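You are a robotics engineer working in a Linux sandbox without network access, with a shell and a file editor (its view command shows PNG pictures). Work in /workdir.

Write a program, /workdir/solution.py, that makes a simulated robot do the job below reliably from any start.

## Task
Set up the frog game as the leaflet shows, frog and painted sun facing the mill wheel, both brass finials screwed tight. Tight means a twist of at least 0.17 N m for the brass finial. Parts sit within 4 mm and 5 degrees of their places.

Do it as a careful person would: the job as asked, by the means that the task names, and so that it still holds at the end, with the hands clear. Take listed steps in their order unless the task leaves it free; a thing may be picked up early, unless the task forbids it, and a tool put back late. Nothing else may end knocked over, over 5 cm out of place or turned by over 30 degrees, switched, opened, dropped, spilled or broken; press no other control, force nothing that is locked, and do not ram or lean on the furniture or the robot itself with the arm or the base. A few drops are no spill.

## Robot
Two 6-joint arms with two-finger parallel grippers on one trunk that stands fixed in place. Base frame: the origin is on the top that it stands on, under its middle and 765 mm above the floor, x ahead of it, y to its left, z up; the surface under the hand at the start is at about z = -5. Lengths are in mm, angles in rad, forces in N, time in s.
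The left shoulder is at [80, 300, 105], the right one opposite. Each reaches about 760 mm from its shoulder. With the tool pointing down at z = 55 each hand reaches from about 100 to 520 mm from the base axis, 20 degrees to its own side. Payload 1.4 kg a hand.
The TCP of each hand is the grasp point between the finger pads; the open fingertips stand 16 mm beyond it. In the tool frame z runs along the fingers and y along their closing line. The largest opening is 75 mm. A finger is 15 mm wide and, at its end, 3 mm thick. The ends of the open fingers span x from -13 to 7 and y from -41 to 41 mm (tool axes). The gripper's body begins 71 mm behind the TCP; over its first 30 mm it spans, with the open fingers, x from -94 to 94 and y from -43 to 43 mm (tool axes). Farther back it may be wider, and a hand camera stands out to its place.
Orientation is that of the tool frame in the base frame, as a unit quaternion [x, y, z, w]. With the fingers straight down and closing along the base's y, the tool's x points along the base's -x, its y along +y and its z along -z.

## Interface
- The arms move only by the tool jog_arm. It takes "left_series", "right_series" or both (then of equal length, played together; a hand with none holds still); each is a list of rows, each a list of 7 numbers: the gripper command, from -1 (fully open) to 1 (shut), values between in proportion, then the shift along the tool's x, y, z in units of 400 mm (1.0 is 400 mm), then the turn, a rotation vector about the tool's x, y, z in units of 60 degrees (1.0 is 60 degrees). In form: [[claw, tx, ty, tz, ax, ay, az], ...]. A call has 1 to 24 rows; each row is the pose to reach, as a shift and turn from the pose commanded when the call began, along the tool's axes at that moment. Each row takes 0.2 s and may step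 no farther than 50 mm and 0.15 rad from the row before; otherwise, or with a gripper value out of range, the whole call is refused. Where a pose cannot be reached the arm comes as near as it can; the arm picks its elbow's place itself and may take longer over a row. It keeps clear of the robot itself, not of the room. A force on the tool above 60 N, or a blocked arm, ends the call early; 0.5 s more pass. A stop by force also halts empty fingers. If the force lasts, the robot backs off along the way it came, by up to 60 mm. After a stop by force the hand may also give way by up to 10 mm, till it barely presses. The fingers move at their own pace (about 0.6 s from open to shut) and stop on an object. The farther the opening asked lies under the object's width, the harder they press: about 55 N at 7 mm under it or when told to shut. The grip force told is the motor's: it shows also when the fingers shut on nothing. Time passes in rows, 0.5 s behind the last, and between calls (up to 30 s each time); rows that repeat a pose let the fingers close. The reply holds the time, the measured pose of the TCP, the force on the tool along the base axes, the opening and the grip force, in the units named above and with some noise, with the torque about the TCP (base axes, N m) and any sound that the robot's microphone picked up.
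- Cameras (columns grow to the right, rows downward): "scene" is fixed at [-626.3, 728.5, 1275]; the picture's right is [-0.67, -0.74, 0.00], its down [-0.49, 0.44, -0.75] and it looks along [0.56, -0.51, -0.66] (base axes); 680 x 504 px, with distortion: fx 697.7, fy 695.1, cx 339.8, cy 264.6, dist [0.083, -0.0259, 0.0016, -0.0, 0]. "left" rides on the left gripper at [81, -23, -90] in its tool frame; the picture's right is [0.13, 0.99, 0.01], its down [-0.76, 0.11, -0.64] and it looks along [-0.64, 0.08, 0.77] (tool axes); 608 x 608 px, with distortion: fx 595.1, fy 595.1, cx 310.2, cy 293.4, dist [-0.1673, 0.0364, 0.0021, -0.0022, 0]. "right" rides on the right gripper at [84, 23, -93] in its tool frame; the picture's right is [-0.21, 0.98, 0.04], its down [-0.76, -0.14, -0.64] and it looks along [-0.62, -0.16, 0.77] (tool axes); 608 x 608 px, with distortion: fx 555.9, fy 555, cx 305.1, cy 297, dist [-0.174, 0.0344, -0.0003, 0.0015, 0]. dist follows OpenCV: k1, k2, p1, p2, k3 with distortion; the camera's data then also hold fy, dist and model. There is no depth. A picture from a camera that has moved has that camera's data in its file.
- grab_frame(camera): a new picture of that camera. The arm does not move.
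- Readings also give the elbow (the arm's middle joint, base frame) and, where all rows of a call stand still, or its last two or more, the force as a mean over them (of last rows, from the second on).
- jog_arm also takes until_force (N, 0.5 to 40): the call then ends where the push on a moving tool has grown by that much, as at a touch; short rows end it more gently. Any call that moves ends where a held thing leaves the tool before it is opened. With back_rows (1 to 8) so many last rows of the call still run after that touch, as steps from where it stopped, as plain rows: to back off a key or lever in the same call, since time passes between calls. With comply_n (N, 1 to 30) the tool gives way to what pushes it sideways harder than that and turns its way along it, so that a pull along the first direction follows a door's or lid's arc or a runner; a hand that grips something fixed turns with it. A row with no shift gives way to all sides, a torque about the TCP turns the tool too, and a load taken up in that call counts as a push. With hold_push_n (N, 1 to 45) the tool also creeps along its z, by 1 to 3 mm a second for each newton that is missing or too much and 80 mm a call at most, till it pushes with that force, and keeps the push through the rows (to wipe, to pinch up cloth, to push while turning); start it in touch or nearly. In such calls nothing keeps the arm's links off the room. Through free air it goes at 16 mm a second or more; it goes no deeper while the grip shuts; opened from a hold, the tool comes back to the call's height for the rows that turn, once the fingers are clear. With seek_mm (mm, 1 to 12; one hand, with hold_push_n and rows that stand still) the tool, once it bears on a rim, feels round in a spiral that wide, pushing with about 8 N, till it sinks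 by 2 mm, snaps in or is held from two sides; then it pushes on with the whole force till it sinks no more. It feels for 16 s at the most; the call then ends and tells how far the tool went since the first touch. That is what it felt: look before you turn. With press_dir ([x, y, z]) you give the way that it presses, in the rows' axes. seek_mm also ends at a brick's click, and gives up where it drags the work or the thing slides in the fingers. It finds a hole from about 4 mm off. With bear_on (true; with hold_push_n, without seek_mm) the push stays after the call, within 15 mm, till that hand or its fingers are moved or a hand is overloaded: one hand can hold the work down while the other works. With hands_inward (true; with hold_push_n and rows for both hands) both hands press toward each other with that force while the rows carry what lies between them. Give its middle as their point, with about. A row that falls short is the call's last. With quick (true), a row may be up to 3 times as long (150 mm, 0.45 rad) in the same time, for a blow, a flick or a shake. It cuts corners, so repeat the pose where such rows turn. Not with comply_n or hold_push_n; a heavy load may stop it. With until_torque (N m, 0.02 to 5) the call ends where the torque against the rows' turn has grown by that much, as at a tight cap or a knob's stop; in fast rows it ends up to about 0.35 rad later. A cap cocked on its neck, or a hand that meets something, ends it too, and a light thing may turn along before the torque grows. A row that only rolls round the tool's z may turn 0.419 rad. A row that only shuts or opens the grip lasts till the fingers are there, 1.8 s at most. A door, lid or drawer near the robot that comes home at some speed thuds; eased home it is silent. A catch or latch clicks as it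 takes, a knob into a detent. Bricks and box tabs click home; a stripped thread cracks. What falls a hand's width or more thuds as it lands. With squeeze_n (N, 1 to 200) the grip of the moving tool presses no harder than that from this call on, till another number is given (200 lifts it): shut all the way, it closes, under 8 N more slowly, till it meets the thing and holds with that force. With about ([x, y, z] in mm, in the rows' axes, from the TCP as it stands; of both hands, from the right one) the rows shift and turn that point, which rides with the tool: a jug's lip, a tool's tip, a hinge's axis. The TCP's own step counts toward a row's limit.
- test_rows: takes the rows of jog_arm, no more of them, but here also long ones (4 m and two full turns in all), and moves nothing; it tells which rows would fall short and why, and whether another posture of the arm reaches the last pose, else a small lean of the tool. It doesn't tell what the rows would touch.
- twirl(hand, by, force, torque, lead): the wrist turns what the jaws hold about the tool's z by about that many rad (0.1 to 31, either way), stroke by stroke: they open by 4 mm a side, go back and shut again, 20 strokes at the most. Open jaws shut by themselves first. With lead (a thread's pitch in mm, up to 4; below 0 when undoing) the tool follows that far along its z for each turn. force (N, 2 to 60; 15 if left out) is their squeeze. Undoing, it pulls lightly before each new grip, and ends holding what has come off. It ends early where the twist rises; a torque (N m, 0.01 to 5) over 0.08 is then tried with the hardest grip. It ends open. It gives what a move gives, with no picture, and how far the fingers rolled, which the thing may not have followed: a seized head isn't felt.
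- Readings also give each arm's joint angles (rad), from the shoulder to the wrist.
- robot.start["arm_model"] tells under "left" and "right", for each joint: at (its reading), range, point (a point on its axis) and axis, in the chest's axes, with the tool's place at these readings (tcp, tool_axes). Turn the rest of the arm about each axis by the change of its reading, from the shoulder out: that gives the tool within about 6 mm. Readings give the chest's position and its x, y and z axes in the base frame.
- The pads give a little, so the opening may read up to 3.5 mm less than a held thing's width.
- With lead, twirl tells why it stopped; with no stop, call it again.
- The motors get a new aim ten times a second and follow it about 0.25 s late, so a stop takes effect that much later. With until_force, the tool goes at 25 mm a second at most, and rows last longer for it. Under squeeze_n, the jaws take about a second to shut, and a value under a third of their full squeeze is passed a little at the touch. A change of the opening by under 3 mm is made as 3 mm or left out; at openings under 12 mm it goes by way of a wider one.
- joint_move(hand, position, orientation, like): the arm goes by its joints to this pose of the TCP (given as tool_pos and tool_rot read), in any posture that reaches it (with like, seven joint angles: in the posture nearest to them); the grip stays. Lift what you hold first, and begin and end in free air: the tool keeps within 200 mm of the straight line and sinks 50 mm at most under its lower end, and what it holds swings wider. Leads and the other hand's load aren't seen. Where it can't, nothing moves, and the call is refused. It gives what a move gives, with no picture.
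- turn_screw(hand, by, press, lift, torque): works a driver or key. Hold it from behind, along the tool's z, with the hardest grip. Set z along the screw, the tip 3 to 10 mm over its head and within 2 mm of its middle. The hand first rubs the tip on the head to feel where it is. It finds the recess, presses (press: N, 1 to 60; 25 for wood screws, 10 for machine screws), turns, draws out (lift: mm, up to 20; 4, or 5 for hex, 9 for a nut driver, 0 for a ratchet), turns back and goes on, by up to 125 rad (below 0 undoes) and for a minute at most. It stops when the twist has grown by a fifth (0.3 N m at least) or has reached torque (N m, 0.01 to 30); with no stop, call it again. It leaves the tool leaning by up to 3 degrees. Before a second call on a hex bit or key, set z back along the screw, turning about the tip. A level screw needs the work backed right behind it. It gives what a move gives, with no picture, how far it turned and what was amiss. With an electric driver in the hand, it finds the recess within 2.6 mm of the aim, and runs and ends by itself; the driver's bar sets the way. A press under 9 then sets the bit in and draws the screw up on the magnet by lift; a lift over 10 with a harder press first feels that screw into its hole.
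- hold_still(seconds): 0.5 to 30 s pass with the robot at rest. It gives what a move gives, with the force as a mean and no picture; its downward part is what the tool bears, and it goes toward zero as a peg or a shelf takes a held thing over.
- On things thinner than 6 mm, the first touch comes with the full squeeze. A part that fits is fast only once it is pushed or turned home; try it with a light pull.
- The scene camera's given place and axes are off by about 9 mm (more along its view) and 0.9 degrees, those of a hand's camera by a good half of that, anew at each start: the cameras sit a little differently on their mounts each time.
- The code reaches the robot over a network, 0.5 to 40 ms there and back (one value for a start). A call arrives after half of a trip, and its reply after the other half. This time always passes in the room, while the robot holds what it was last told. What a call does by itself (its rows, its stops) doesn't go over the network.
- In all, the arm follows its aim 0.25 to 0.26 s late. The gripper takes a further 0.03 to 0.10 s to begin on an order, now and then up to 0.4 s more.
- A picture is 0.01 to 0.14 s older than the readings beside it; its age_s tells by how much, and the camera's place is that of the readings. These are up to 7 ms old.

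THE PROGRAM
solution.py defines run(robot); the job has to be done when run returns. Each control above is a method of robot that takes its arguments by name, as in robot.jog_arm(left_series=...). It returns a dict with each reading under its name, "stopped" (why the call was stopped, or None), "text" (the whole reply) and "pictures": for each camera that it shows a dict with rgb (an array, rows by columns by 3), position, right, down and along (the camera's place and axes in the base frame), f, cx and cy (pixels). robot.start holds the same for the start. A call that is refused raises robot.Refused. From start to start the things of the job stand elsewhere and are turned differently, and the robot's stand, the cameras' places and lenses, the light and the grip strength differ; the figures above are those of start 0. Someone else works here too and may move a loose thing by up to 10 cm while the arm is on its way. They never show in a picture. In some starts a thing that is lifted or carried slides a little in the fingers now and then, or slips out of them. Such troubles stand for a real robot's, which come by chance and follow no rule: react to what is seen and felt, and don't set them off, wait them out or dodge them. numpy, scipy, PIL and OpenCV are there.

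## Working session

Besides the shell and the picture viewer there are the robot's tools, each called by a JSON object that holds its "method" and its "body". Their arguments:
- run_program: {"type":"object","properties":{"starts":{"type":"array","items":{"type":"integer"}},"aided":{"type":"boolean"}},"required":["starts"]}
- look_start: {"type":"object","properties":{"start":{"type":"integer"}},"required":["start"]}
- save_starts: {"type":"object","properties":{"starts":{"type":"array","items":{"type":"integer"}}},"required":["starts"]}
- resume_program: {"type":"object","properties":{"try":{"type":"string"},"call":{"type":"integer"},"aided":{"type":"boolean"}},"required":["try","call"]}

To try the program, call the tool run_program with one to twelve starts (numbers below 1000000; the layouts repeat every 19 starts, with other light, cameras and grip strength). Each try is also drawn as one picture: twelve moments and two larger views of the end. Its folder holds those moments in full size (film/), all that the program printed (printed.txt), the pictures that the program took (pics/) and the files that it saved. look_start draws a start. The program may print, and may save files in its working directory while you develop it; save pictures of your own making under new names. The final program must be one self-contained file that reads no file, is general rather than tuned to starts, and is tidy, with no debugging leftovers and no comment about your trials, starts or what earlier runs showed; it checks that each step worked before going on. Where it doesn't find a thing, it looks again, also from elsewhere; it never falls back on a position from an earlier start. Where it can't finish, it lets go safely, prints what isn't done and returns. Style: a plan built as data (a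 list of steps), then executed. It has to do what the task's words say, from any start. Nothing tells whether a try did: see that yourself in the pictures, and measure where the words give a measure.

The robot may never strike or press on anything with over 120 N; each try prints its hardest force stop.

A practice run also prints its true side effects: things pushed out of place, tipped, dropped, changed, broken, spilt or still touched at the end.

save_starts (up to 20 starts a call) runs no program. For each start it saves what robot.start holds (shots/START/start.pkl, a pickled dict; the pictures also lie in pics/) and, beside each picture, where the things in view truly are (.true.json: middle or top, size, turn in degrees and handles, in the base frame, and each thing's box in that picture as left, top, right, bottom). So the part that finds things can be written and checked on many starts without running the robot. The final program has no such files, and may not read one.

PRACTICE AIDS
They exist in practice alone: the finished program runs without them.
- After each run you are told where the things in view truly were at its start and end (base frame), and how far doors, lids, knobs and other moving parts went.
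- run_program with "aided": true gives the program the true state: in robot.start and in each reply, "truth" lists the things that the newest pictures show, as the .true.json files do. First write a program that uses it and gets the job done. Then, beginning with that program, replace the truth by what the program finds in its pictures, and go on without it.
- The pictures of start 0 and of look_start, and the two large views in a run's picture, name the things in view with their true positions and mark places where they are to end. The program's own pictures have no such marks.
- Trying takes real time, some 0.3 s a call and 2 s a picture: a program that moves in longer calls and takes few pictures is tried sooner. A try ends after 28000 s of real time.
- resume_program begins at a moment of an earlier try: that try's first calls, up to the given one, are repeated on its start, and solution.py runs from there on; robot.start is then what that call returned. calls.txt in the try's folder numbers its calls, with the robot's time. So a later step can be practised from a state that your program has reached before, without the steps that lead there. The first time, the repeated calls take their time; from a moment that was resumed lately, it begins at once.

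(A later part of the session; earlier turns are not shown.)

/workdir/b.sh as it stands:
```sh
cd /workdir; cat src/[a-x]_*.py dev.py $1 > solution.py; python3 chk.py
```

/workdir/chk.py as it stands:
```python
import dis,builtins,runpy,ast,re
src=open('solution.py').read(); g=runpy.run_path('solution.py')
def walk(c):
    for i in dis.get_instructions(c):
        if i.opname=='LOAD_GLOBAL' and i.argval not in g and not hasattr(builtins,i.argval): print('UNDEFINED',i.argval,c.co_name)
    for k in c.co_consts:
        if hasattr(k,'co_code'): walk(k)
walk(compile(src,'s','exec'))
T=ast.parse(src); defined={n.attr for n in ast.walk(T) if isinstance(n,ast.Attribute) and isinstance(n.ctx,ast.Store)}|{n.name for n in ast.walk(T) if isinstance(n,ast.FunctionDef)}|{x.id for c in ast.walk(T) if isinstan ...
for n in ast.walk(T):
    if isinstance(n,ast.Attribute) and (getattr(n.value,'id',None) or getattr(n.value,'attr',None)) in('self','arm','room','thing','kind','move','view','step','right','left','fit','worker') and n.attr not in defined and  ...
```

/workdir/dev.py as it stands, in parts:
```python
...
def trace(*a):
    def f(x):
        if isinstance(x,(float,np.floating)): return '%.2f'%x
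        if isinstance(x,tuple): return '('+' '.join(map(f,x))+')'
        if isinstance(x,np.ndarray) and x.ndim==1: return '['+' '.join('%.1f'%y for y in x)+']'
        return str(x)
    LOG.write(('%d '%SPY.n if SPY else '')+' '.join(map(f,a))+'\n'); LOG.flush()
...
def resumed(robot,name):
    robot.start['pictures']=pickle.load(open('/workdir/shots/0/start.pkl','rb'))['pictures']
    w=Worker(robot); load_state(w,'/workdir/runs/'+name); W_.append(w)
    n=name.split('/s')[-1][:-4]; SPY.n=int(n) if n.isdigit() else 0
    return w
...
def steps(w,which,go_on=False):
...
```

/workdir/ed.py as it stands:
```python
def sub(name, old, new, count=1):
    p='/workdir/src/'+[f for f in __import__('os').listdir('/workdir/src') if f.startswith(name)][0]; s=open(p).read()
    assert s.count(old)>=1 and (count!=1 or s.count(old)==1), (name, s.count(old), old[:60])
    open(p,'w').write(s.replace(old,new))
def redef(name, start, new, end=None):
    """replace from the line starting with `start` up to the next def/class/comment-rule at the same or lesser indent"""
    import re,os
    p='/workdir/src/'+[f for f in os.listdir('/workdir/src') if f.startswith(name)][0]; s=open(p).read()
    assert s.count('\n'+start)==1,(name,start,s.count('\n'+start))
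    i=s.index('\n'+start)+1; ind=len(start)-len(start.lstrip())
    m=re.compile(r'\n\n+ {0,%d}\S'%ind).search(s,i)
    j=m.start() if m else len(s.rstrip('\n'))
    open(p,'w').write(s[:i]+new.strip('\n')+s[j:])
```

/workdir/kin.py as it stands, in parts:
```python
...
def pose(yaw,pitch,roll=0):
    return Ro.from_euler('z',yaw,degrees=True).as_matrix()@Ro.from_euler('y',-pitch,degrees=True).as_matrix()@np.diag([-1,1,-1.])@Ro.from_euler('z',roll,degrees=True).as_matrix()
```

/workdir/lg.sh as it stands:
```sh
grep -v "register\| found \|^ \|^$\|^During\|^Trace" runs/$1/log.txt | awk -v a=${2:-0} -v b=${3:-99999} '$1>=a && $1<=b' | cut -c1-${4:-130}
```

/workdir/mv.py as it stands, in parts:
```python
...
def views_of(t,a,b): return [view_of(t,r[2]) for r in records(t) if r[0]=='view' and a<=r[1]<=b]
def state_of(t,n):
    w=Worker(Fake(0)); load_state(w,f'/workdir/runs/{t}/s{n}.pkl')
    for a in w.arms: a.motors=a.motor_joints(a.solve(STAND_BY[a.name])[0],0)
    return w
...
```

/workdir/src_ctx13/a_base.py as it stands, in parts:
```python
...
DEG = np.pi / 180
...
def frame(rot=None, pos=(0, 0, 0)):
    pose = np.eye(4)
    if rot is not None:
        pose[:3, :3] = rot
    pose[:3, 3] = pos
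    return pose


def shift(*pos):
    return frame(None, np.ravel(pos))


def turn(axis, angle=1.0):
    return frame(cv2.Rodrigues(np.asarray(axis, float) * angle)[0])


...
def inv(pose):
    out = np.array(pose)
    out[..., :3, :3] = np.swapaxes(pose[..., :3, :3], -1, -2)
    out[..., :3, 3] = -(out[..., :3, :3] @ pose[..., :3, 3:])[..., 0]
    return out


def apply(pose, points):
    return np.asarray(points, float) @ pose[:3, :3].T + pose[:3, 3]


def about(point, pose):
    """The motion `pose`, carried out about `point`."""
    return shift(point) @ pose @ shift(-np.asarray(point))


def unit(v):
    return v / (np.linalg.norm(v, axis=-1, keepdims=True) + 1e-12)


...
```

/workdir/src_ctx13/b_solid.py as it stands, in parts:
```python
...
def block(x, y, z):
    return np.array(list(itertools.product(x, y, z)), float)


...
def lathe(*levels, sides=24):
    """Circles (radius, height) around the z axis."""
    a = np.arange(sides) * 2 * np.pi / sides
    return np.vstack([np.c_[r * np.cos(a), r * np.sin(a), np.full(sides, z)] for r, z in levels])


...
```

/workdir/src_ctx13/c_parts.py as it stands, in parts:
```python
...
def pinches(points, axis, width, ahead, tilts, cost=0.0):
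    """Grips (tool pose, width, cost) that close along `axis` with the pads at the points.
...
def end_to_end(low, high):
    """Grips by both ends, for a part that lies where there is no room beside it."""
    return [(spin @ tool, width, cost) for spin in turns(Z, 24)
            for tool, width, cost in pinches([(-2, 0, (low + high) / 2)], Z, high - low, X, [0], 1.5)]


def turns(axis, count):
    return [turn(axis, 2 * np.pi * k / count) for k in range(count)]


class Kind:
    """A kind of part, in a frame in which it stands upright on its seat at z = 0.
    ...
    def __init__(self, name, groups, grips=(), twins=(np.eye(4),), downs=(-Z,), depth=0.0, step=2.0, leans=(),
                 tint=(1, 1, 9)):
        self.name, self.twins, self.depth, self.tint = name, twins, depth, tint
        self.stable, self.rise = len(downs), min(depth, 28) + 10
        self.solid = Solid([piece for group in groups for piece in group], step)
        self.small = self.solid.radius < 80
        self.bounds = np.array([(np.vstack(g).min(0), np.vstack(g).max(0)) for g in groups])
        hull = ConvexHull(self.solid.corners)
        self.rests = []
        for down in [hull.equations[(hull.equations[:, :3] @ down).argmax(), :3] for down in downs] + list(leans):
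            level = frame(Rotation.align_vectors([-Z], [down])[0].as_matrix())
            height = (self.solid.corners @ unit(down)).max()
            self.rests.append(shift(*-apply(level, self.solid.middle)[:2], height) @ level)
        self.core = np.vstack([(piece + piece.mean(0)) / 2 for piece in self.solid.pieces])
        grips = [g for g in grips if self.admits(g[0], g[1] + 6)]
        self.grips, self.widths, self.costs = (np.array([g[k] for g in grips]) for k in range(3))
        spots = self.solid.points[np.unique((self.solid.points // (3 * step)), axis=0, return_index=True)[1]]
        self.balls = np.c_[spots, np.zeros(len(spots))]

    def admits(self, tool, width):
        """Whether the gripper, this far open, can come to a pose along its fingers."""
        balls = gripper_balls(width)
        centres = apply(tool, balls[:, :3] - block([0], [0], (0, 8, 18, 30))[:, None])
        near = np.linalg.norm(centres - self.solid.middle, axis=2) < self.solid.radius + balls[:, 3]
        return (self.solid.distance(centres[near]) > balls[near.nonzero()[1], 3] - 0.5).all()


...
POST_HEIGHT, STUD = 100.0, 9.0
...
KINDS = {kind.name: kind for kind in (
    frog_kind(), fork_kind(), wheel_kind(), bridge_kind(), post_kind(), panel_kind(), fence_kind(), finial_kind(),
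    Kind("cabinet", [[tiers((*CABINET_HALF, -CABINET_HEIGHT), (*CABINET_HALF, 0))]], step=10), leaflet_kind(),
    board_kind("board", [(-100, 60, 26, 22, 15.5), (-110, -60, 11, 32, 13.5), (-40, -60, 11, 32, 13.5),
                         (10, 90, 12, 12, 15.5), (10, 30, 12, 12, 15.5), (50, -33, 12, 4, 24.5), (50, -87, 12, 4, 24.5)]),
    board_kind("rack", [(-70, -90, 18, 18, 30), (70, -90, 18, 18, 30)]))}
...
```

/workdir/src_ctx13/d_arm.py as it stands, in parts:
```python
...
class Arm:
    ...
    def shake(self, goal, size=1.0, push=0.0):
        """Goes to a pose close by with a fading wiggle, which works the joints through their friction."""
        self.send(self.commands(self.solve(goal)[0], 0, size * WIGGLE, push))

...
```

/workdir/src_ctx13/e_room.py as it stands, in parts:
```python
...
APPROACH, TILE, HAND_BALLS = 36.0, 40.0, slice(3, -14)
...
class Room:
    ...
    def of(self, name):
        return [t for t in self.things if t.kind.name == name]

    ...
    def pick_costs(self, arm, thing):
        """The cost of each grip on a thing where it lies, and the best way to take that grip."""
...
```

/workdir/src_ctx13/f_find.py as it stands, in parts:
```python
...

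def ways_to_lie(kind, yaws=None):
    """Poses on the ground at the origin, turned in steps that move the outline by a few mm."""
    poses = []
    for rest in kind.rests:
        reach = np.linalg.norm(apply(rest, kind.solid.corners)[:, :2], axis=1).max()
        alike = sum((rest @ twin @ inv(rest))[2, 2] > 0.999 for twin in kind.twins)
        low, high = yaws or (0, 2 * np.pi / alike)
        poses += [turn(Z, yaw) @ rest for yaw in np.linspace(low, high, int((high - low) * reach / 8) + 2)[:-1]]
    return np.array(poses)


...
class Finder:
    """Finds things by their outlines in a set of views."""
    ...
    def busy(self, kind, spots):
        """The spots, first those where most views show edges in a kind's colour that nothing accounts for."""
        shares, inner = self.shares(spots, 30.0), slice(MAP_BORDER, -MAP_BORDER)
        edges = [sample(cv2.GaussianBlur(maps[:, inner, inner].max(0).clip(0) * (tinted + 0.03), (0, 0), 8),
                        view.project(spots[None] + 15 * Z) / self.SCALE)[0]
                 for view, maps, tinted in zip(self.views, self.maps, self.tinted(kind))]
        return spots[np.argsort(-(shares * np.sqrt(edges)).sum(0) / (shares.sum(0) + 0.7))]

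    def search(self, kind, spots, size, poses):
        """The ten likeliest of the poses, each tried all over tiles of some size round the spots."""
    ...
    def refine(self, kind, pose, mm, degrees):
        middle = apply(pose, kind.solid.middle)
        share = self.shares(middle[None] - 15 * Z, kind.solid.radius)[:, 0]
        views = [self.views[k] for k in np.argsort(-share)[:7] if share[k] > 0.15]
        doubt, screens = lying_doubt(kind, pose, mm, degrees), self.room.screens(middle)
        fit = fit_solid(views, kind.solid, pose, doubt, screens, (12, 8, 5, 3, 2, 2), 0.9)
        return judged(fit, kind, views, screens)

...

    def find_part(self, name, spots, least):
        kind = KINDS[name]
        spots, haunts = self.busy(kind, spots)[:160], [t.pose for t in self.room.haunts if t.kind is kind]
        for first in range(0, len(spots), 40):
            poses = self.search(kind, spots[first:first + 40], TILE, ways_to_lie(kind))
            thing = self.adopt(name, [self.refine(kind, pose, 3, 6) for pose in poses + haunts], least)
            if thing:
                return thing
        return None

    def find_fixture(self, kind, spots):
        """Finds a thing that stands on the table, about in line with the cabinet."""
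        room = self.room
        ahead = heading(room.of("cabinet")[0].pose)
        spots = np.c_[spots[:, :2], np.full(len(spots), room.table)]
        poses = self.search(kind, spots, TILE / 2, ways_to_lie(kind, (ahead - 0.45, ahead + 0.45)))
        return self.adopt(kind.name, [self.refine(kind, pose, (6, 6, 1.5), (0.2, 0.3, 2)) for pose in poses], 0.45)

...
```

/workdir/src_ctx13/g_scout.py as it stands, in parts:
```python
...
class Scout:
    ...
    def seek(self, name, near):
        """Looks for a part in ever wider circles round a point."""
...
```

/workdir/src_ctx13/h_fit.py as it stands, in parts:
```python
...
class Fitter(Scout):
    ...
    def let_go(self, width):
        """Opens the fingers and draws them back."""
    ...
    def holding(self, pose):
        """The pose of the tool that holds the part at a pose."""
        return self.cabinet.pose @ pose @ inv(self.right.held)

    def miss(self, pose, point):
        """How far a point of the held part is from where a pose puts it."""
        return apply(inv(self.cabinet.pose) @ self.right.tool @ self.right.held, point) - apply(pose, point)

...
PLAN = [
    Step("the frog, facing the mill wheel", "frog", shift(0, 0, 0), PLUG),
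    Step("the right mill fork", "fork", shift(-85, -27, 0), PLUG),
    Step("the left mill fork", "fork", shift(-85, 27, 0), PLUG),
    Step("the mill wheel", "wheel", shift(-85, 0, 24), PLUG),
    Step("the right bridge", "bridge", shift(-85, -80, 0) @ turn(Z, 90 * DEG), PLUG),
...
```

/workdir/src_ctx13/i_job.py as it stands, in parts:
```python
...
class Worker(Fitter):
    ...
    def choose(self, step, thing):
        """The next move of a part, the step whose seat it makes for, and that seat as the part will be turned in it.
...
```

```bash
cd /workdir && python3 - <<'E'
from ed import *
sub('c_', '''        hull = ConvexHull(self.solid.corners)
        self.rests = []
        for down in [hull.equations[(hull.equations[:, :3] @ down).argmax(), :3] for down in downs] + list(leans):
            level = frame(Rotation.align_vectors([-Z], [down])[0].as_matrix())
            height = (self.solid.corners @ unit(down)).max()
            self.rests.append(shift(*-apply(level, self.solid.middle)[:2], height) @ level)
''','''        faces = ConvexHull(self.solid.corners).equations[:, :3]
        self.rests = [self.resting(down) for down in [*faces[np.argmax(downs @ faces.T, 1)], *leans]]
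''')
sub('c_', '''    def admits(self, tool, width):''','''    def resting(self, down):
        """Its pose on the ground at the origin, with one of its sides down."""
        level = frame(Rotation.align_vectors([-Z], [down])[0].as_matrix())
        return shift(*-apply(level, self.solid.middle)[:2], (self.solid.corners @ unit(down)).max()) @ level

    @functools.cached_property
    def tumbles(self):
        """All the other ways in which it could lie after a fall, propped up by something."""
        downs, twins = [-rest[2, :3] for rest in self.rests], np.array(self.twins)[:, :3, :3]
        for down in unit(block(*[range(-7, 8, 2)] * 3)):
            if np.max(downs @ twins @ down) < np.cos(17 * DEG):
                downs.append(down)
        return [self.resting(down) for down in downs[len(self.rests):]]

    def admits(self, tool, width):''')
redef('f_','def ways_to_lie','''
def ways_to_lie(kind, rests, yaws=None):
    """Poses on the ground at the origin, turned in steps that move the outline by a few mm."""
    poses = []
    for rest in rests:
        reach = np.linalg.norm(apply(rest, kind.solid.corners)[:, :2], axis=1).max()
        alike = sum((rest @ twin @ inv(rest))[2, 2] > 0.999 for twin in kind.twins)
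        low, high = yaws or (0, 2 * np.pi / alike)
        poses += [turn(Z, yaw) @ rest for yaw in np.linspace(low, high, int((high - low) * reach / 8) + 2)[:-1]]
    return np.array(poses)
''')
redef('f_','    def find_part(self, name, spots, least)','''
    def find_part(self, name, spots, least):
        """Finds a part that lies in a usual way at one of the spots, or else in any way at the likeliest of them."""
        kind = KINDS[name]
        spots, haunts = self.busy(kind, spots)[:160], [t.pose for t in self.room.haunts if t.kind is kind]
        searches = [(spots[k:k + 40], kind.rests, least) for k in range(0, len(spots), 40)]
        if searches and kind.small:
            searches.append((spots[:16], kind.tumbles, max(least, 0.55)))
        for some, rests, needed in searches:
            poses = self.search(kind, some, TILE, ways_to_lie(kind, rests))
            thing = self.adopt(name, [self.refine(kind, pose, 3, 6) for pose in poses + haunts], needed)
            if thing:
                return thing
        return None
''')
sub('f_','''        poses = self.search(kind, spots, TILE / 2, ways_to_lie(kind, (ahead - 0.45, ahead + 0.45)))''','''        poses = self.search(kind, spots, TILE / 2, ways_to_lie(kind, kind.rests, (ahead - 0.45, ahead + 0.45)))''')
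E
cat lib.py | head -20; cat > t90.py <<'E'
from mv import *
import resource
for k in KINDS.values():
    if k.small: print(k.name,len(k.rests),len(k.tumbles),len(ways_to_lie(k,k.tumbles)))
t='057_start118'
w=state_of(t,1156); f=[x for x in w.room.of('finial') if x.seat is None][0]; w.room.things.remove(f)
V=views_of(t,1173,1197); print(len(V), f.middle)
old=Finder.adopt
def adopt(s,name,fits,least):
    print([('%.2f'%f.weight,f.pose[:3,3].round(),round(np.degrees(np.arccos(f.pose[2,2])))) for f in sorted(fits,key=lambda f:-f.weight)[:3]],time.time()-t0); return old(s,name,fits,least)
Finder.adopt=adopt
for b,r,l in ((1197,150,.55),(1243,330,.52)):
    t0=time.time()
    th=Finder(w.room,views_of(t,1173,b)).find_part('finial',w.room.spots(f.middle,r),l); print(th and th.middle)
    if th: w.room.things.remove(th)
print(resource.getrusage(0).ru_maxrss/1e3)
E
python3 t90.py
```

```text
import glob
exec(''.join(open(f).read() for f in sorted(glob.glob('/workdir/src/[a-x]_*.py')))+open('/workdir/dev.py').read())
class Fake:
    def __init__(s,n): s.start=pickle.load(open(f'/workdir/shots/{n}/start.pkl','rb'))
def survey_of(s):
    w=Worker(Fake(s)); load_state(w,f'/workdir/sv/n{s}.pkl'); V,_=undump(f'/workdir/sv/{s}.pkl'); R=w.right
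    for v in V: v.arm=R; v.pose=R.forward(R.true_joints(v.joints,v.lash))@R.mount; v.screens=[(gripper_solid(round(v.width)),v.pose@inv(R.mount),1.0)]
    T={}
    for n,L in pickle.load(open(f'/workdir/sv/t{s}.pkl','rb')):
        for t in L:
            k='rack' if t['name']=='fence board' else t['name'].split()[-1]
            if all(np.linalg.norm(np.subtract(x['centre'],t['centre']))>6 for x in T.setdefault(k,[])): T[k].append(t)
    c=T['cabinet'][0]; W=w.cabinet.pose@inv(shift(*c['centre'][:2],c['foot_top_z'][1])@turn(Z,(c['yaw']+90)*DEG))
    return w,V,T,W
def upright(v,size):
    up=(inv(v.pose)[:3,:3]@Z)[:2]; k=int(round(np.arctan2(up[0],-up[1])/(np.pi/2)))%4
    return cv2.resize(np.rot90(v.rgb[...,::-1],k).copy(),(size,size),interpolation=cv2.INTER_AREA)
def room_of(s):
    w=Worker(Fake(s)); load_state(w,f'/workdir/sv/d{s}.pkl'); w.room.keep_out(w.cabinet.pose,BEHIND_CABINET)
    for a in w.arms: a.motors=a.motor_joints(a.solve(STAND_BY[a.name])[0],0)
frog 11 67 2187
fork 9 36 733
wheel 2 7 146
bridge 6 37 992
post 2 17 801
finial 3 5 88
9 [ 480.04 -534.7    12.02]
[('0.39', array([ 451., -567.,    4.]), 21), ('0.39', array([ 451., -567.,    4.]), 22), ('0.37', array([ 437., -567.,   19.]), 103)] 2.5803048610687256
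[('0.70', array([ 440., -566.,   24.]), 120), ('0.70', array([ 439., -565.,   24.]), 120), ('0.70', array([ 439., -566.,   24.]), 120)] 3.997018575668335
found finial 0.70 [453.2 -563.2 15.9]
[ 453.23 -563.23   15.86]
[('0.40', array([ 451., -567.,    4.]), 21), ('0.38', array([ 437., -567.,   19.]), 104), ('0.38', array([ 451., -566.,    4.]), 23)] 5.481153726577759
[('0.15', array([ 242., -440.,    4.]), 16), ('0.15', array([ 253., -428.,   13.]), 101), ('0.15', array([ 438., -401.,   65.]), 28)] 6.641637325286865
[('0.16', array([ 463., -243.,   60.]), 4), ('0.06', array([ 418., -572.,   20.]), 94), ('0.06', array([ 343., -601.,   22.]), 93)] 8.044954299926758
[] 8.11884093284607
[('0.70', array([ 439., -565.,   24.]), 120), ('0.70', array([ 440., -566.,   24.]), 120), ('0.70', array([ 439., -566.,   24.]), 120)] 9.581428050994873
found finial 0.70 [453.2 -563.2 15.9]
[ 453.16 -563.23   15.9 ]
305.396
```

```bash
cd /workdir && cat > t90.py <<'E'
from mv import *
import resource
t='057_start118'
w=state_of(t,1156); f=[x for x in w.room.of('finial') if x.seat is None][0]; w.room.things.remove(f)
old=Finder.adopt
def adopt(s,name,fits,least):
    print(name,[('%.2f'%f.weight) for f in sorted(fits,key=lambda f:-f.weight)[:1]],'%.0fs'%(time.time()-t0),end=' '); return old(s,name,fits,least)
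Finder.adopt=adopt
F=Finder(w.room,views_of(t,1173,1243))
for n in ('frog','fork','wheel','bridge','post','finial'):
    t0=time.time()
    th=F.find_part(n,w.room.spots(f.middle,330),.52); print(th and th.middle)
t0=time.time()
m,aim,seat=w.choose(PLAN[12],th); print(m.cost,m.goal,m.pick.cost,m.width,m.pose,time.time()-t0)
print(resource.getrusage(0).ru_maxrss/1e3)
E
python3 t90.py; cat ex21.py
```

```text
frog ['0.20'] 9s frog ['0.19'] 14s frog ['0.10'] 19s frog [] 19s frog ['0.19'] 31s None
fork ['0.29'] 3s fork ['0.16'] 5s fork ['0.25'] 8s fork [] 8s fork ['0.32'] 12s None
wheel ['0.18'] 2s wheel ['0.20'] 3s wheel ['0.19'] 5s wheel [] 5s wheel ['0.22'] 7s None
bridge ['0.32'] 3s bridge ['0.31'] 6s bridge ['0.24'] 8s bridge [] 8s bridge ['0.31'] 13s None
post ['0.19'] 2s post ['0.20'] 3s post ['0.18'] 5s post [] 5s post ['0.18'] 10s None
finial ['0.40'] 2s finial ['0.15'] 3s finial ['0.16'] 4s finial [] 4s finial ['0.70'] 6s found finial 0.70 [453.2 -563.2 15.9]
[ 453.16 -563.23   15.9 ]
7.316467053041489 None 1.8188598798124775 25 [[  -0.01   -0.17   -0.99   51.06]
 [  -0.61    0.78   -0.13 -593.66]
 [   0.79    0.61   -0.11   14.47]
 [   0.      0.      0.      1.  ]] 13.299758434295654
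635.864
def trial(w,mouth,tip,landmark=None,sunk=3.0,before=0):
    w.approach(shift(-before, 0, 10) @ mouth, tip, landmark); res=[]
    for r,a in [(1.5,0),(1.5,90),(1.5,180),(1.5,270),(2.7,45),(2.7,135),(2.7,225),(2.7,315)]:
        aim=shift(r*np.cos(a*DEG),r*np.sin(a*DEG),0)@mouth
        w.hover(shift(0,0,6)@aim,tip,landmark); w.dip(aim,tip,6); n=SPY.n
        ok=w.feel(aim,tip,sunk); res.append(SPY.n-n if ok else 'X'); trace('RES',r,a,res[-1])
        w.right.glide([shift(0,0,14)@w.right.tool],5.0)
    print(w.right.load.kind.name,res)
def main(robot):
    w=fresh(robot); real=Fitter.enter; seen=set()
    def enter(self,*a,**k):
        name=self.right.load.kind.name
        if name not in seen: trial(self,*a,**k); seen.add(name)
        real(self,*a,**k)
    Fitter.enter=enter
    steps(w,[1,4,7])
```

```bash
cd /workdir && cat src/d_arm.py
```

```text
# ---------------------------------------------------------------- the arms

UPPER_ARM, FOREARM, WRIST_LINK = 264.06, np.array([-60.0, 0, 245.0]), 74.0
TCP_FROM_WRIST, CAMERA_MIDDLE = np.array([44.0, 0, 166.25]), -11.0 * Z
LINK_MASSES = (1.4, 1.0, 0.45, 1.1)
FRICTION_LAG = np.array([0.11, 0.17, 0.14, 0.10, 0.15, 0.19]) * DEG
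BACKLASH = np.array([0.1, 0.02, 0.02, 0.01, 0.04, 0.02]) * DEG
PLAY_TORQUE = np.array([1, 0.5, 0.5, 0.1, 0.05, 0.03])
STIFFNESS = np.array([80, 80, 80, 10, 10, 10]) * 1000.0
WIGGLE = np.outer([1, -0.85, 0.7, -0.6, 0.5, -0.4, 0.3, -0.2, 0.1, 0], [0.45, 0.5, -0.5, -0.5, 0.5, 0.5]) * DEG


class Arm:
    """One arm: its kinematics, the errors of its readings, and its moves.

    Joints are counted alike for both arms: yaw, shoulder, elbow, wrist pitch, wrist yaw, roll.
    `motors` are joint angles as read; `joints` are the true ones.  `load` is the thing in the
    fingers, `held` its pose on the tool and `burden` its weight.
    """

    def __init__(self, robot, name):
        self.robot, self.name = robot, name
        start, used = robot.start, [0, 1, 3, 4, 5, 6]
        model = start["arm_model"][name]
        self.side = 1 if name == "left" else -1
        self.signs = np.array([-self.side, 1, 1, 1, -self.side, -self.side])
        self.zero = np.array([0, 0, 0, 0, np.pi / 2, 0])
        self.range = np.sort((np.array(model["range"])[used] - self.zero[:, None]) * self.signs[:, None])
        self.base = np.array([*model["point"][0][:2], start["chest position"][2]])
        self.stand = shift(self.base)
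        self.offset, self.sag, self.play = np.zeros(6), np.zeros(6), np.zeros(6)
        self.lash, self.droop = np.zeros(6), np.zeros(6)
        self.read = self.motors = self.width = None
        self.claw, self.cut_short = -1.0, False
        self.load, self.held, self.burden = None, np.eye(4), 0.0
        self.note(start)
        self.commanded = self.read
        self.told_mount = inv(self.read) @ View(start["pictures"][name]).told
        self.mount = self.finger_mount = self.told_mount
        self.mount_doubt = spread(7, 0.4)
        self.camera_solid = Solid([apply(self.mount, block((-14, 14), (-14, 14), (-26, 2))),
                                   np.vstack([apply(self.mount, block((-4, 4), (-8, 0), [-20])),
                                              block([-10], (-4, 4), (-150, -140))])], 10)

    def links(self, joints):
        """Poses of the shoulder, elbow, wrist pitch joint, wrist and tool."""
        q = np.asarray(joints, float)
        shoulder = self.stand @ spins(2, q[..., 0]) @ shift(20, 0, 0) @ spins(1, q[..., 1])
        elbow = shoulder @ shift(0, 0, UPPER_ARM) @ spins(1, q[..., 2])
        pitch = elbow @ shift(FOREARM) @ spins(1, q[..., 3])
        wrist = pitch @ shift(0, 0, WRIST_LINK) @ spins(0, q[..., 4])
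        return shoulder, elbow, pitch, wrist, wrist @ spins(2, q[..., 5]) @ shift(TCP_FROM_WRIST)

    def forward(self, joints):
        return self.links(joints)[-1]

    def solve(self, poses):
        """Joints for tool poses, and how far (rad) they stay within the limits; below 0 is out of reach."""
        poses = inv(self.stand) @ np.asarray(poses)
        wrist = poses[..., :3, 3] - poses[..., :3, :3] @ TCP_FROM_WRIST
        yaw, radius = np.arctan2(wrist[..., 1], wrist[..., 0]), np.hypot(wrist[..., 0], wrist[..., 1])
        rot = spins(2, -yaw) @ poses
        pitch = np.arctan2(rot[..., 0, 2], rot[..., 2, 2]) % (2 * np.pi)
        out = radius - 20 - WRIST_LINK * np.sin(pitch)
        up = wrist[..., 2] - WRIST_LINK * np.cos(pitch)
        fore = np.linalg.norm(FOREARM)
        cos = (out ** 2 + up ** 2 - UPPER_ARM ** 2 - fore ** 2) / (2 * UPPER_ARM * fore)
        bend = np.arccos(np.clip(cos, -1, 1))
        shoulder = np.arctan2(out, up) - np.arctan2(fore * np.sin(bend), UPPER_ARM + fore * np.cos(bend))
        elbow = bend + np.arctan2(-FOREARM[0], FOREARM[2])
        joints = np.stack([yaw, shoulder, elbow, pitch - shoulder - elbow, -np.arcsin(np.clip(rot[..., 1, 2], -1, 1)),
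                           np.arctan2(rot[..., 1, 0], rot[..., 1, 1])], -1)
        motors = joints - self.offset
        room = np.minimum(motors - self.range[:, 0], self.range[:, 1] - motors).min(-1)
        return joints, np.min([room, np.where(cos < 1, bend - 0.2, 0.8 - cos), (radius - 60) / 300], 0)

    def camera_room(self, joints):
        """How much nearer the robot would let the hand's camera come to the arm's foot and upper arm."""
        shoulder, *_, tool = self.links(joints - self.offset)
        camera = tool @ self.told_mount @ shift(CAMERA_MIDDLE)
        foot, upper = ((inv(link) @ camera)[..., :3, 3] for link in (self.stand, shoulder))
        return np.minimum(np.linalg.norm(foot - foot[..., 2:].clip(None, 0) * Z, axis=-1) - 95,
                          np.linalg.norm(upper - upper[..., 2:].clip(0, UPPER_ARM) * Z, axis=-1) - 80)

    def least_turn(self, tool, point, axis):
        """The least angle by which a tool pose must be turned about an axis through a point to come within reach."""
        angles = np.arange(56) * DEG
        return angles[self.solve([about(point, turn(axis, a)) @ tool for a in angles])[1].clip(None, 0.05).argmax()]

    def motors_at(self, reading):
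        return self.solve(self.stand @ shift(-self.base) @ reading)[0]

    def reading_at(self, motors):
        return shift(self.base) @ inv(self.stand) @ self.forward(motors)

    def loads(self, joints):
        """The torque that gravity puts on each joint, in N m."""
        shoulder, elbow, pitch, wrist, tool = self.links(joints)
        p = [f[..., :3, 3] for f in (shoulder, elbow, pitch, wrist, tool)]
        middles = [(p[0] + p[1]) / 2, (p[1] + p[2]) / 2, 0.3 * p[2] + 0.7 * p[3], 0.8 * p[3] + 0.2 * p[4]]
        axes = [shoulder[..., :3, 1]] * 3 + [wrist[..., :3, 0], tool[..., :3, 2]]
        torques = [np.zeros(p[0].shape[:-1])]
        for axis, k in zip(axes, (0, 1, 2, 3, 3)):
            lever = sum(m * (c - p[k]) for m, c in zip(LINK_MASSES[k:], middles[k:]))
            torques.append((np.cross(lever, -9.81e-3 * Z) * axis).sum(-1))
        return np.stack(torques, -1)

    def errors(self, joints, lash):
        loads = self.loads(joints)
        return self.offset + self.sag * loads + self.play * np.tanh(loads / PLAY_TORQUE) - BACKLASH * lash

    def true_joints(self, motors, lash):
        return motors + self.errors(motors + self.offset, lash)

    def motor_joints(self, joints, lash):
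        return joints - self.errors(joints, lash)

    @property
    def joints(self):
        return self.true_joints(self.motors, self.lash)

    @property
    def tool(self):
        return self.forward(self.joints)

    def note(self, reply):
        """Takes in the readings of a reply."""
        self.read = frame(Rotation.from_quat(reply[self.name + "_tool_rot"]).as_matrix(),
                          reply[self.name + "_tool_pos"])
        self.width = reply[self.name + "_width"]
        self.moved_to(self.motors_at(self.read))
        if self.load:
            self.load.pose = self.tool @ self.held

    def moved_to(self, motors):
        if self.motors is not None:
            self.lash = np.clip(self.lash + (motors - self.motors) / (0.12 * DEG), -1, 1)
        self.motors = motors

    def picture(self):
        view = View(self.robot.grab_frame(camera=self.name)["pictures"][self.name], self)
        self.moved_to(self.motors_at(view.told @ inv(self.told_mount)))
        view.joints, view.lash, view.width = self.motors, self.lash, self.width
        view.pose = self.tool @ self.mount
        view.screens = [(gripper_solid(round(self.width)), self.tool, 1.0)]
        return view

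    def yielding(self, joints, force):
        """How far the joints' commands must lead for the middle of the load to be pushed with a force."""
        shoulder, elbow, pitch, wrist, tool = self.links(joints)
        point = tool @ self.held @ [*(self.load.kind.solid.middle if self.load else (0, 0, 0)), 1]
        hinges = [(self.stand, 2), (shoulder, 1), (elbow, 1), (pitch, 1), (wrist, 0), (wrist, 2)]
        torques = [np.cross(f[..., :3, k], (point - f[..., 3])[..., :3]) @ force for f, k in hinges]
        return np.stack(torques, -1) / STIFFNESS

    def commands(self, joints, lash, lead, push):
        """The poses to command for true joints, so that the load is borne and pushed with a force."""
        motors = self.motor_joints(joints, lash) + self.yielding(joints, self.burden * Z + push) + self.droop + lead
        return self.reading_at(np.clip(motors, self.range[:, 0] + 0.004, self.range[:, 1] - 0.004))

    def send(self, poses, **options):
        """Sends commanded poses as rows."""
        poses = in_steps([self.commanded, *poses], 48, 0.145)
        while True:
            rows, origin = [], inv(self.commanded)
            for pose in poses[:20]:
                step = origin @ pose
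                if rows and np.linalg.norm(rotvec(step)) > 2.4:
                    break
                rows.append([float(v) for v in (self.claw, *step[:3, 3] / 400, *rotvec(step) / (60 * DEG))])
            try:
                reply = self.robot.jog_arm(**{self.name + "_series": rows}, **options)
            except self.robot.Refused as refusal:
                raise Trouble(f"a move is refused ({refusal})") from refusal
            self.note(reply)
            self.cut_short = bool(reply["stopped"]) or "out of reach" in reply["text"]
            self.commanded = self.read if self.cut_short else poses[len(rows) - 1]
            poses = poses[len(rows):]
            if self.load and self.claw == 1 and (self.width < 2 or "left the tool" in str(reply["stopped"])):
                raise Lost(self.load, "has slipped out of the fingers")
            if self.cut_short or not poses:
                return

    def follow(self, path, pace=40.0, rest=0, push=0.0):
        """Moves through true joint angles, at most `pace` mm a row, and stands still for `rest` rows."""
        path = np.vstack([self.joints, path])
        dense = np.vstack([np.linspace(a, b, int(np.abs(b - a).max() / (pace / 4000)) + 2)[1:]
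                           for a, b in zip(path, path[1:])])
        way = np.clip((dense - np.vstack([np.tile(path[0], (4, 1)), dense])[:len(dense)]) / (0.1 * DEG), -1, 1)
        aims, poses = self.commands(dense, way, FRICTION_LAG * way, push), [self.commanded]
        for aim, following in zip(aims, aims[1:]):
            far, angle = gap(poses[-1], following)
            if far > pace or angle > pace / 300:
                poses.append(aim)
        self.send(poses[1:] + [aims[-1]] * (1 + rest))

    def glide(self, tools, pace=12.0, rest=0, push=0.0):
        """Moves the tool in straight lines through poses."""
        joints, room = self.solve(in_steps([self.tool, *tools], 6, 0.04))
        if room.min() < -0.1:
            raise Trouble(f"a place is out of the {self.name} arm's reach")
        self.follow(joints, pace, rest, push)

    def shake(self, goal, size=1.0, push=0.0):
        """Goes to a pose close by with a fading wiggle, which works the joints through their friction."""
        self.send(self.commands(self.solve(goal)[0], 0, size * WIGGLE, push))

    def weigh(self):
        """Learns the load's weight from how far it draws the joints from their commands."""
        self.shake(self.tool)
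        per_newton = self.yielding(self.joints, Z)
        self.burden = max(0, (self.motors_at(self.commanded) - self.motors) @ per_newton / (per_newton @ per_newton))

    def trim(self, goal, point, gains):
        """Shifts later commands by shares of what a point on the tool misses at `goal`.  Gives the miss."""
        miss, askew = apply(goal, point) - apply(self.tool, point), rotvec(goal @ inv(self.tool))
        askew *= max(0, 1 - 0.3 * DEG / (np.linalg.norm(askew) + 1e-9)) * gains[0]
        better = shift(miss * gains) @ about(apply(goal, point), turn(askew)) @ goal
        self.droop = np.clip(self.droop + self.solve(better)[0] - self.solve(goal)[0], -0.1, 0.1)
        return miss

    def settle(self, goal, point=(0, 0, 0), within=0.5, tries=4):
        """Brings a point on the tool to rest where `goal` puts it."""
        for _ in range(tries):
            self.shake(goal)
            miss = self.trim(goal, point, np.full(3, 0.7))
            if np.linalg.norm(miss * [1, 1, 0.4]) < within:
                break

    def relax(self):
        """Takes the command back to where the tool is, so that it pushes on nothing."""
        self.droop, self.burden = np.zeros(6), 0.0
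        self.send([self.read])

    def set_width(self, width):
        self.claw = float(np.clip(1 - 2 * width / OPEN_WIDTH, -1, 1))

    def grip(self, width, **options):
        self.set_width(width)
        self.send([self.commanded], **options)


def sight_fingers(arm, views):
    """Finds where the camera sits against the fingers, which stay sharp in a mean of pictures."""
    mean = copy.copy(views[0])
    mean.rgb, mean.screens = np.mean([v.rgb for v in views], 0, np.float32), []
    vars(mean).pop("grain", None)
    mean.pose = mount = arm.told_mount
    gripper, doubt, reaches = gripper_solid(round(mean.width)), spread(7, 0.4), (30, 20, 12, 8, 5, 3, 2, 2)
    starts = [shift(mount[:3, :3] @ off) for off in block(range(-18, 19, 6), range(-18, 19, 6), (-11, 0, 11))]
    fit = max((fit_solid([mean], gripper, np.eye(4), spread_about(mount, doubt), (), reaches, 0.01, start)
               for start in starts), key=lambda f: f.score)
    trace('fingers', arm.name, fit.score, fit.pose[:3, 3], rotvec(fit.pose) / DEG)
    arm.finger_mount, arm.mount_doubt = mount, doubt
    if fit.score > 0.35:
        arm.finger_mount = inv(fit.pose) @ mount
        arm.mount_doubt = doubt @ np.linalg.cholesky(4 * np.linalg.inv(fit.info) + np.diag([0.003] * 3 + [0.1] * 3))
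    arm.mount = arm.finger_mount


def calibrate(arms, views, cabinet):
    """Fits the arms' errors and the cabinet's pose to the views that show it.  Gives how far each misses it."""
    usual = np.array([np.zeros(6), [0, 0.03, 0.06, 0.2, 0.5, 0.1], [0, 0.25, 0.1, 0.11, 0.11, 0.04]]) * DEG
    doubt = np.array([[0.7, 0.5, 0.5, 4, 4, 4], [0, 0.015, 0.06, 0.12, 0.3, 0.3], [0, 0.07, 0, 0.07, 0.04, 0.03]]) * DEG
    chest, showing = np.mean([arm.base for arm in arms], 0), [view for view in views if view.on_cabinet is not None]

    def adopt(v):
        for arm, w in zip(arms, v[6:].reshape(len(arms), 27)):
            arm.offset, arm.sag, arm.play = usual + doubt * w[:18].reshape(3, 6)
            arm.stand = about(chest, turn([0.2 * v[4], 1.5 * v[5], 0], DEG)) @ shift(arm.base + w[18:21])
            arm.mount = arm.finger_mount @ twist(arm.mount_doubt @ w[21:])
        return shift(cabinet.pose[:3, 3] + 100 * v[:3]) @ turn(Z, heading(cabinet.pose) + v[3])

    def misses(v):
        placed, out = adopt(v), [v]
        for arm in arms:
            own = [(view.joints, view.lash, inv(view.on_cabinet)) for view in showing if view.arm is arm]
            if own:
                motors, lash, seen = (np.array(column) for column in zip(*own))
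                miss = inv(placed) @ arm.forward(arm.true_joints(motors, lash)) @ arm.mount @ seen
                miss = np.c_[miss[:, :3, 3] / 0.5, rotvec(miss) / (0.1 * DEG)]
                out.append((miss / (1 + (miss ** 2).mean(1, keepdims=True) / 4) ** 0.4).ravel())
        return np.concatenate(out)

    cabinet.pose = adopt(least_squares(misses, np.zeros(6 + 27 * len(arms)), max_nfev=60).x)
    for view in views:
        tool = view.arm.forward(view.arm.true_joints(view.joints, view.lash))
        view.pose, view.screens[0] = tool @ view.arm.mount, (view.screens[0][0], tool, 1.0)
    return np.array([gap(view.pose @ inv(view.on_cabinet), cabinet.pose)[0] for view in showing])
```

```bash
cd /workdir && python3 - <<'E'
from ed import *
redef('h_','    def feel(self','''
    def feel(self, mouth, tip, sunk):
        """Wiggles the tip on the rim at places all round its aim, pressing lightly.  Gives whether it sank in."""
        arm, places = self.right, np.vstack([-2 * Z, lathe((-2.0, -2.0), sides=6), -2 * Z])
        for place, swing in zip(places, itertools.cycle((0, 1, -1))):
            if -sunk <= self.miss(mouth, tip)[2] < -sunk / 2:
                arm.shake(self.holding(shift(0, 0, -6) @ mouth), 0.6)
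            if self.miss(mouth, tip)[2] < -sunk:
                return True
            aim = shift(place) @ about(apply(mouth, tip), turn(Z, swing / arm.load.kind.solid.radius)) @ mouth
            arm.shake(self.holding(aim), 1.0, -0.8 * Z)
            trace('  shaken', 0, self.miss(mouth, tip))
        return self.miss(mouth, tip)[2] < -sunk
''')
E
cat > ex22.py <<'E'
def main(robot):
    w=resumed(robot,'057_start118/s1156.pkl'); SPY.n=1172
    f=[x for x in w.room.of('finial') if x.seat is None][0]; w.room.things.remove(f)
    w.right.commanded=w.right.read; w.let_go(37)
    w.seek('finial',f.middle)
    steps(w,[12])
E
sh b.sh ex22.py; sed -n '1170,1175p' runs/057_start118/calls.txt | cut -c1-200
```

```text
ATTR? min 1378
ATTR? min 1013
ATTR? clip 1379
1170 2283.3 s jog_arm
1171 2285.8 s jog_arm
1172 2288.0 s jog_arm
1173 2288.7 s jog_arm
1174 2289.6 s jog_arm
1175 2290.9 s jog_arm
```

{"method": "resume_program", "body": {"try": "057_start118", "call": 1172, "aided": true}}

```text
start 118: the program ran to its end; ended at 2494 s after 107 calls; force stops 0; side effects: none; picture: runs/060_start118/film.png
truly, at the start (base frame, mm): frog game cabinet middle [377.0, -324.0, 31.0], turned -98.0 degrees; grooved post middle [222.0, -103.0, 79.0], turned -90.0 degrees; side fence middle [290.0, 18.0, 65.0], turned -90.0 degrees; mill fork middle [257.0, -498.0, 34.0], turned 171.0 degrees; arched bridge middle [52.0, -636.0, 25.0], turned -123.0 degrees; grooved post middle [362.0, -102.0, 79.0], turned 90.0 degrees; side fence middle [291.0, -42.0, 65.0], turned -90.0 degrees; mill fork middle [267.0, -561.0, 35.0], turned -108.0 degrees; arched bridge middle [272.0, -598.0, 17.0], turned 21.0 degrees; sun panel middle [290.0, 78.0, 78.0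], turned -180.0 degrees; mill wheel middle [392.0, -625.0, 25.0], turned -133.0 degrees; brass frog middle [175.0, -441.0, 34.0], turned 10.0 degrees; brass finial middle [460.0, -547.0, 13.0], turned 83.0 degrees; brass finial middle [374.0, -709.0, 25.0], turned 55.0 degrees; crown capper middle [422.0, 381.0, 185.0], turned -8.0 degrees; frog board middle [253.0, -589.0, 17.0], turned -98.0 degrees
truly, at the end (base frame, mm): frog game cabinet middle [377.0, -324.0, 31.0], turned -98.0 degrees; grooved post middle [468.0, -464.0, 103.0], turned 171.0 degrees; side fence middle [416.0, -203.0, 104.0], turned -98.0 degrees; mill fork middle [289.0, -339.0, 73.0], turned -98.0 degrees; arched bridge middle [305.0, -233.0, 75.0], turned 82.0 degrees; grooved post middle [504.0, -216.0, 103.0], turned 82.0 degrees; side fence middle [380.0, -451.0, 104.0], turned -98.0 degrees; mill fork middle [297.0, -286.0, 73.0], turned -98.0 degrees; arched bridge middle [282.0, -391.0, 75.0], turned -98.0 degrees; sun panel middle [486.0, -339.0, 125.0], turned -98.0 degrees; mill wheel middle [294.0, -311.0, 86.0], turned 82.0 degrees; brass frog middle [374.0, -324.0, 82.0], turned -98.0 degrees; brass finial middle [444.0, -564.0, 15.0], turned 35.0 degrees; brass finial middle [468.0, -464.0, 178.0], turned 104.0 degrees; capper bell middle [420.0, 367.0, 265.0], slid to -0.0 (shut 0.0, open 20.0); crown capper middle [422.0, 381.0, 185.0], turned -8.0 degrees
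truly, parts that move: capper bell slides from 0 (shut) to 20 (open) mm: -0 at the start, -0 to -0 on the way, -0 at the end; capper lever turns from -80 (shut) to 20 (open) degrees: -80 at the start, -80 to -80 on the way, -80 at the end
FAILED 12 the finial can't be gripped where it is
```

```bash
cd /workdir; sh lg.sh 060_start118 1172 1400 150 | head -40; grep found runs/060_start118/log.txt
```

```text
1192 survey 7 521 [38.0 0.0 0.0 0.0]
1192 ## step 12 finial
1201  examine finial 0.65 456.25 (1.15 0.02) 1.11
1201 TROUBLE the finial can't be gripped where it is
1208  examine finial 0.66 457.22 (0.13 0.01) 1.09
1208 TROUBLE the finial can't be gripped where it is
1215  examine finial 0.65 458.41 (0.20 0.16) 1.32
1215 TROUBLE the finial can't be gripped where it is
1222  examine finial 0.65 458.56 (0.06 0.02) 1.62
1222 TROUBLE the finial can't be gripped where it is
1229  examine finial 0.64 460.38 (0.20 0.02) 1.10
1229 TROUBLE the finial can't be gripped where it is
1236  examine finial 0.64 454.84 (0.06 0.31) 1.41
1236 TROUBLE the finial can't be gripped where it is
1243  examine finial 0.65 452.39 (0.23 0.14) 1.30
1243 TROUBLE the finial can't be gripped where it is
1250  examine finial 0.65 456.89 (0.15 0.02) 1.01
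1250 TROUBLE the finial can't be gripped where it is
1257  examine finial 0.65 458.71 (0.31 0.01) 1.01
1257 TROUBLE the finial can't be gripped where it is
1264  examine finial 0.64 456.88 (0.30 0.02) 1.54
1264 TROUBLE the finial can't be gripped where it is
1271  examine finial 0.64 458.86 (0.32 0.01) 1.15
1271 TROUBLE the finial can't be gripped where it is
1278  examine finial 0.65 461.86 (0.26 0.14) 1.46
1278 TROUBLE the finial can't be gripped where it is
1278 FAILED 12 the finial can't be gripped where it is
1278 ## end
1192 found finial 0.72 [463.6 -551.7 14.4]
```

```bash
cd /workdir && python3 mv.py 060_start118 500 v1193-1201; ls runs/060_start118/*.pkl
```

```text
runs/060_start118/meta.pkl
runs/060_start118/s1192.pkl
runs/060_start118/s1278.pkl
```

View /workdir/v/a.png

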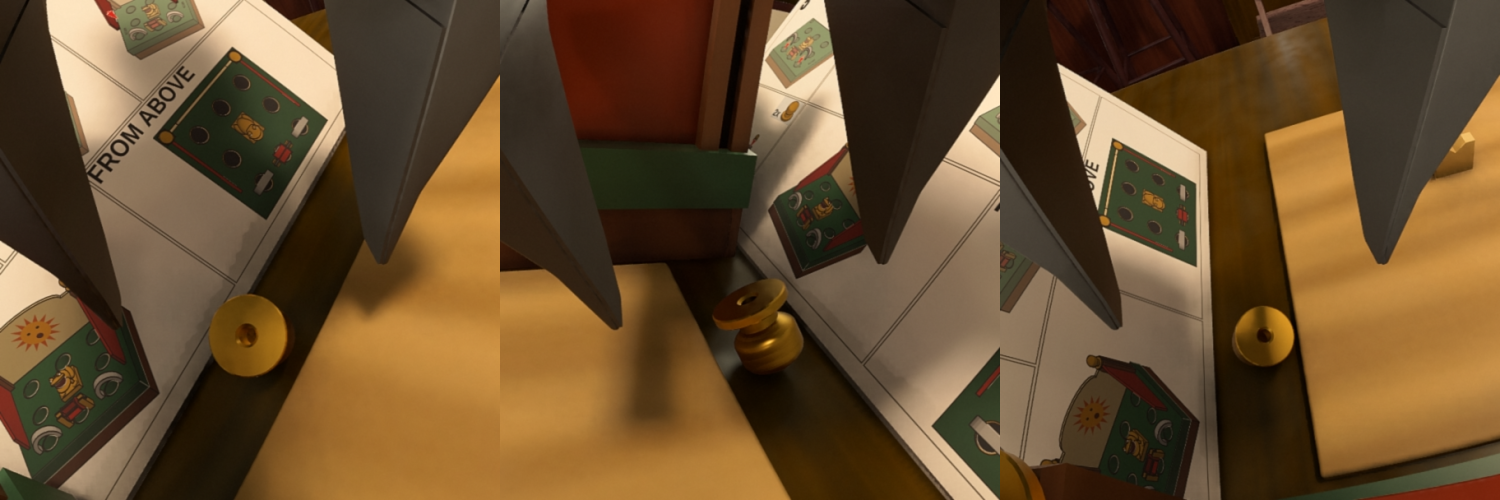

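```bash
cd /workdir && python3 - <<'E'
from ed import *
redef('c_','def finial_kind','''
def finial_kind():
    knob = lathe((12.4, 14), (12.4, 26.5), (10.8, 29.2), (6.2, 31.2), (0.5, 32))
    grips = (pinches([21 * Z], Y, 25, -Z, [-46, -43, 43, 46, *range(-130, 131, 10)])
             + pinches([1.5 * Z], Y, 30, Z, range(-100, 101, 20), 1.0))
    grips = [(t @ tool, width, cost) for t in turns(Z, 36)[:18] for tool, width, cost in grips]
    foot, neck = lathe((15, 0), (15, 3)), lathe((7.5, 3), (7.5, 14), sides=16)
    return Kind("finial", [[foot, neck, knob]], grips + end_to_end(0, 32),
                turns(Z, 36), [-Z, unit(X + 0.1 * Z)], STUD, leans=[0.35 * X - Z], tint=(0.7, 0.18, 0.17))
''')
E
cat > t91.py <<'E'
from mv import *
t='060_start118'
w=state_of(t,1278); f=[x for x in w.room.of('finial') if x.seat is None][0]
print(f.pose,len(f.kind.grips))
t0=time.time(); c,p=w.room.pick_costs(w.right,f); k=np.argsort(c)[:8]; print(np.isfinite(c).sum(),c[k],f.kind.widths[k],p[k],time.time()-t0)
for _ in range(4):
    m,aim,seat=w.choose(PLAN[12],f); print(m.cost,m.goal,m.pick.cost,m.width,m.pose[:3,3],m.pose[2,2],(f.pose@m.grip)[:3,2],(m.pose@m.grip)[:3,2],time.time()-t0)
    if m.goal is not None: break
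    f.pose=m.pose
E
python3 t91.py; grep -l "rests" t*.py
```

```text
[[   0.9     0.12    0.41  456.71]
 [   0.29   -0.88   -0.38 -546.08]
 [   0.31    0.46   -0.83   28.66]
 [   0.      0.      0.      1.  ]] 1560
43 [1.8  1.82 1.87 1.88 2.24 2.28 2.41 2.67] [30 30 30 30 30 30 30 30] [0 0 0 0 0 0 2 2] 0.503241777420044
11.212544336478047 None 3.1518333652845203 30 [  72.96 -492.37   14.47] -0.10903774675562034 [ 0.13  0.23 -0.96] [ 0.72 -0.17 -0.67] 15.736613035202026
1.4382622954336597 10 0 25 [ 513.01 -202.41  161.36] 1.0 [-0.21  0.19 -0.96] [ 0.88 -0.44 -0.17] 16.873433113098145
t39.py
t66.py
t69.py
t76.py
t79.py
```

```bash
cd /workdir && sh b.sh ex22.py; cat t79.py
```

```text
ATTR? min 1379
ATTR? min 1014
ATTR? clip 1380
from lib import *
import os
def drops(w,st,th,rng,n):
    room=w.room; K=th.kind; o=th.middle; seat=(w.cabinet.pose@st.seat)[:3,3]; out=[]
    while len(out)<n:
        p=o+unit((seat-o)*[1,1,0])*rng.uniform(0,70)+rng.normal(size=3)*[35,35,0]; p[2]=room.level(p)
        rests=K.rests[:K.stable]; r=rests[rng.integers(1,len(rests))] if len(rests)>1 else rests[0]
        t=Thing(K,shift(p)@turn(Z,rng.uniform(0,7))@r); pts=apply(t.pose,K.solid.points)+.3*Z
        if all(x.kind.solid.distance(apply(inv(x.pose),pts)).min()>0 for x in room.things if x is not th and np.linalg.norm(x.middle-t.middle)<x.kind.solid.radius+K.solid.radius): out.append(t.pose)
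    return out
if __name__=='__main__':
  for s in map(int,sys.argv[1:]):
    w=room_of(s); room=w.room; R=w.right; cab=w.cabinet.pose; out=[]; t0=time.time(); rng=np.random.default_rng(s); bad=[]
    for i,st in enumerate(PLAN):
        if not [t for t in room.of(st.part) if t.seat is None]: continue
        th=w.loose(st.part)
        if th.kind.small:
            txt=''
            for p in drops(w,st,th,rng,6):
                th.pose=p; c=room.pick_costs(R,th)[0].min(); txt+='X' if c>99 else '%d'%min(9,c)
                if c>4: bad.append((i,p,c))
            out.append(st.part[:3]+':'+txt)
        th.pose=cab@st.seat; th.seat=st.seat
    print(s,' '.join(out),'%.0fs'%(time.time()-t0)); pickle.dump(bad,open(f'/tmp/bad{s}.pkl','wb'))
```

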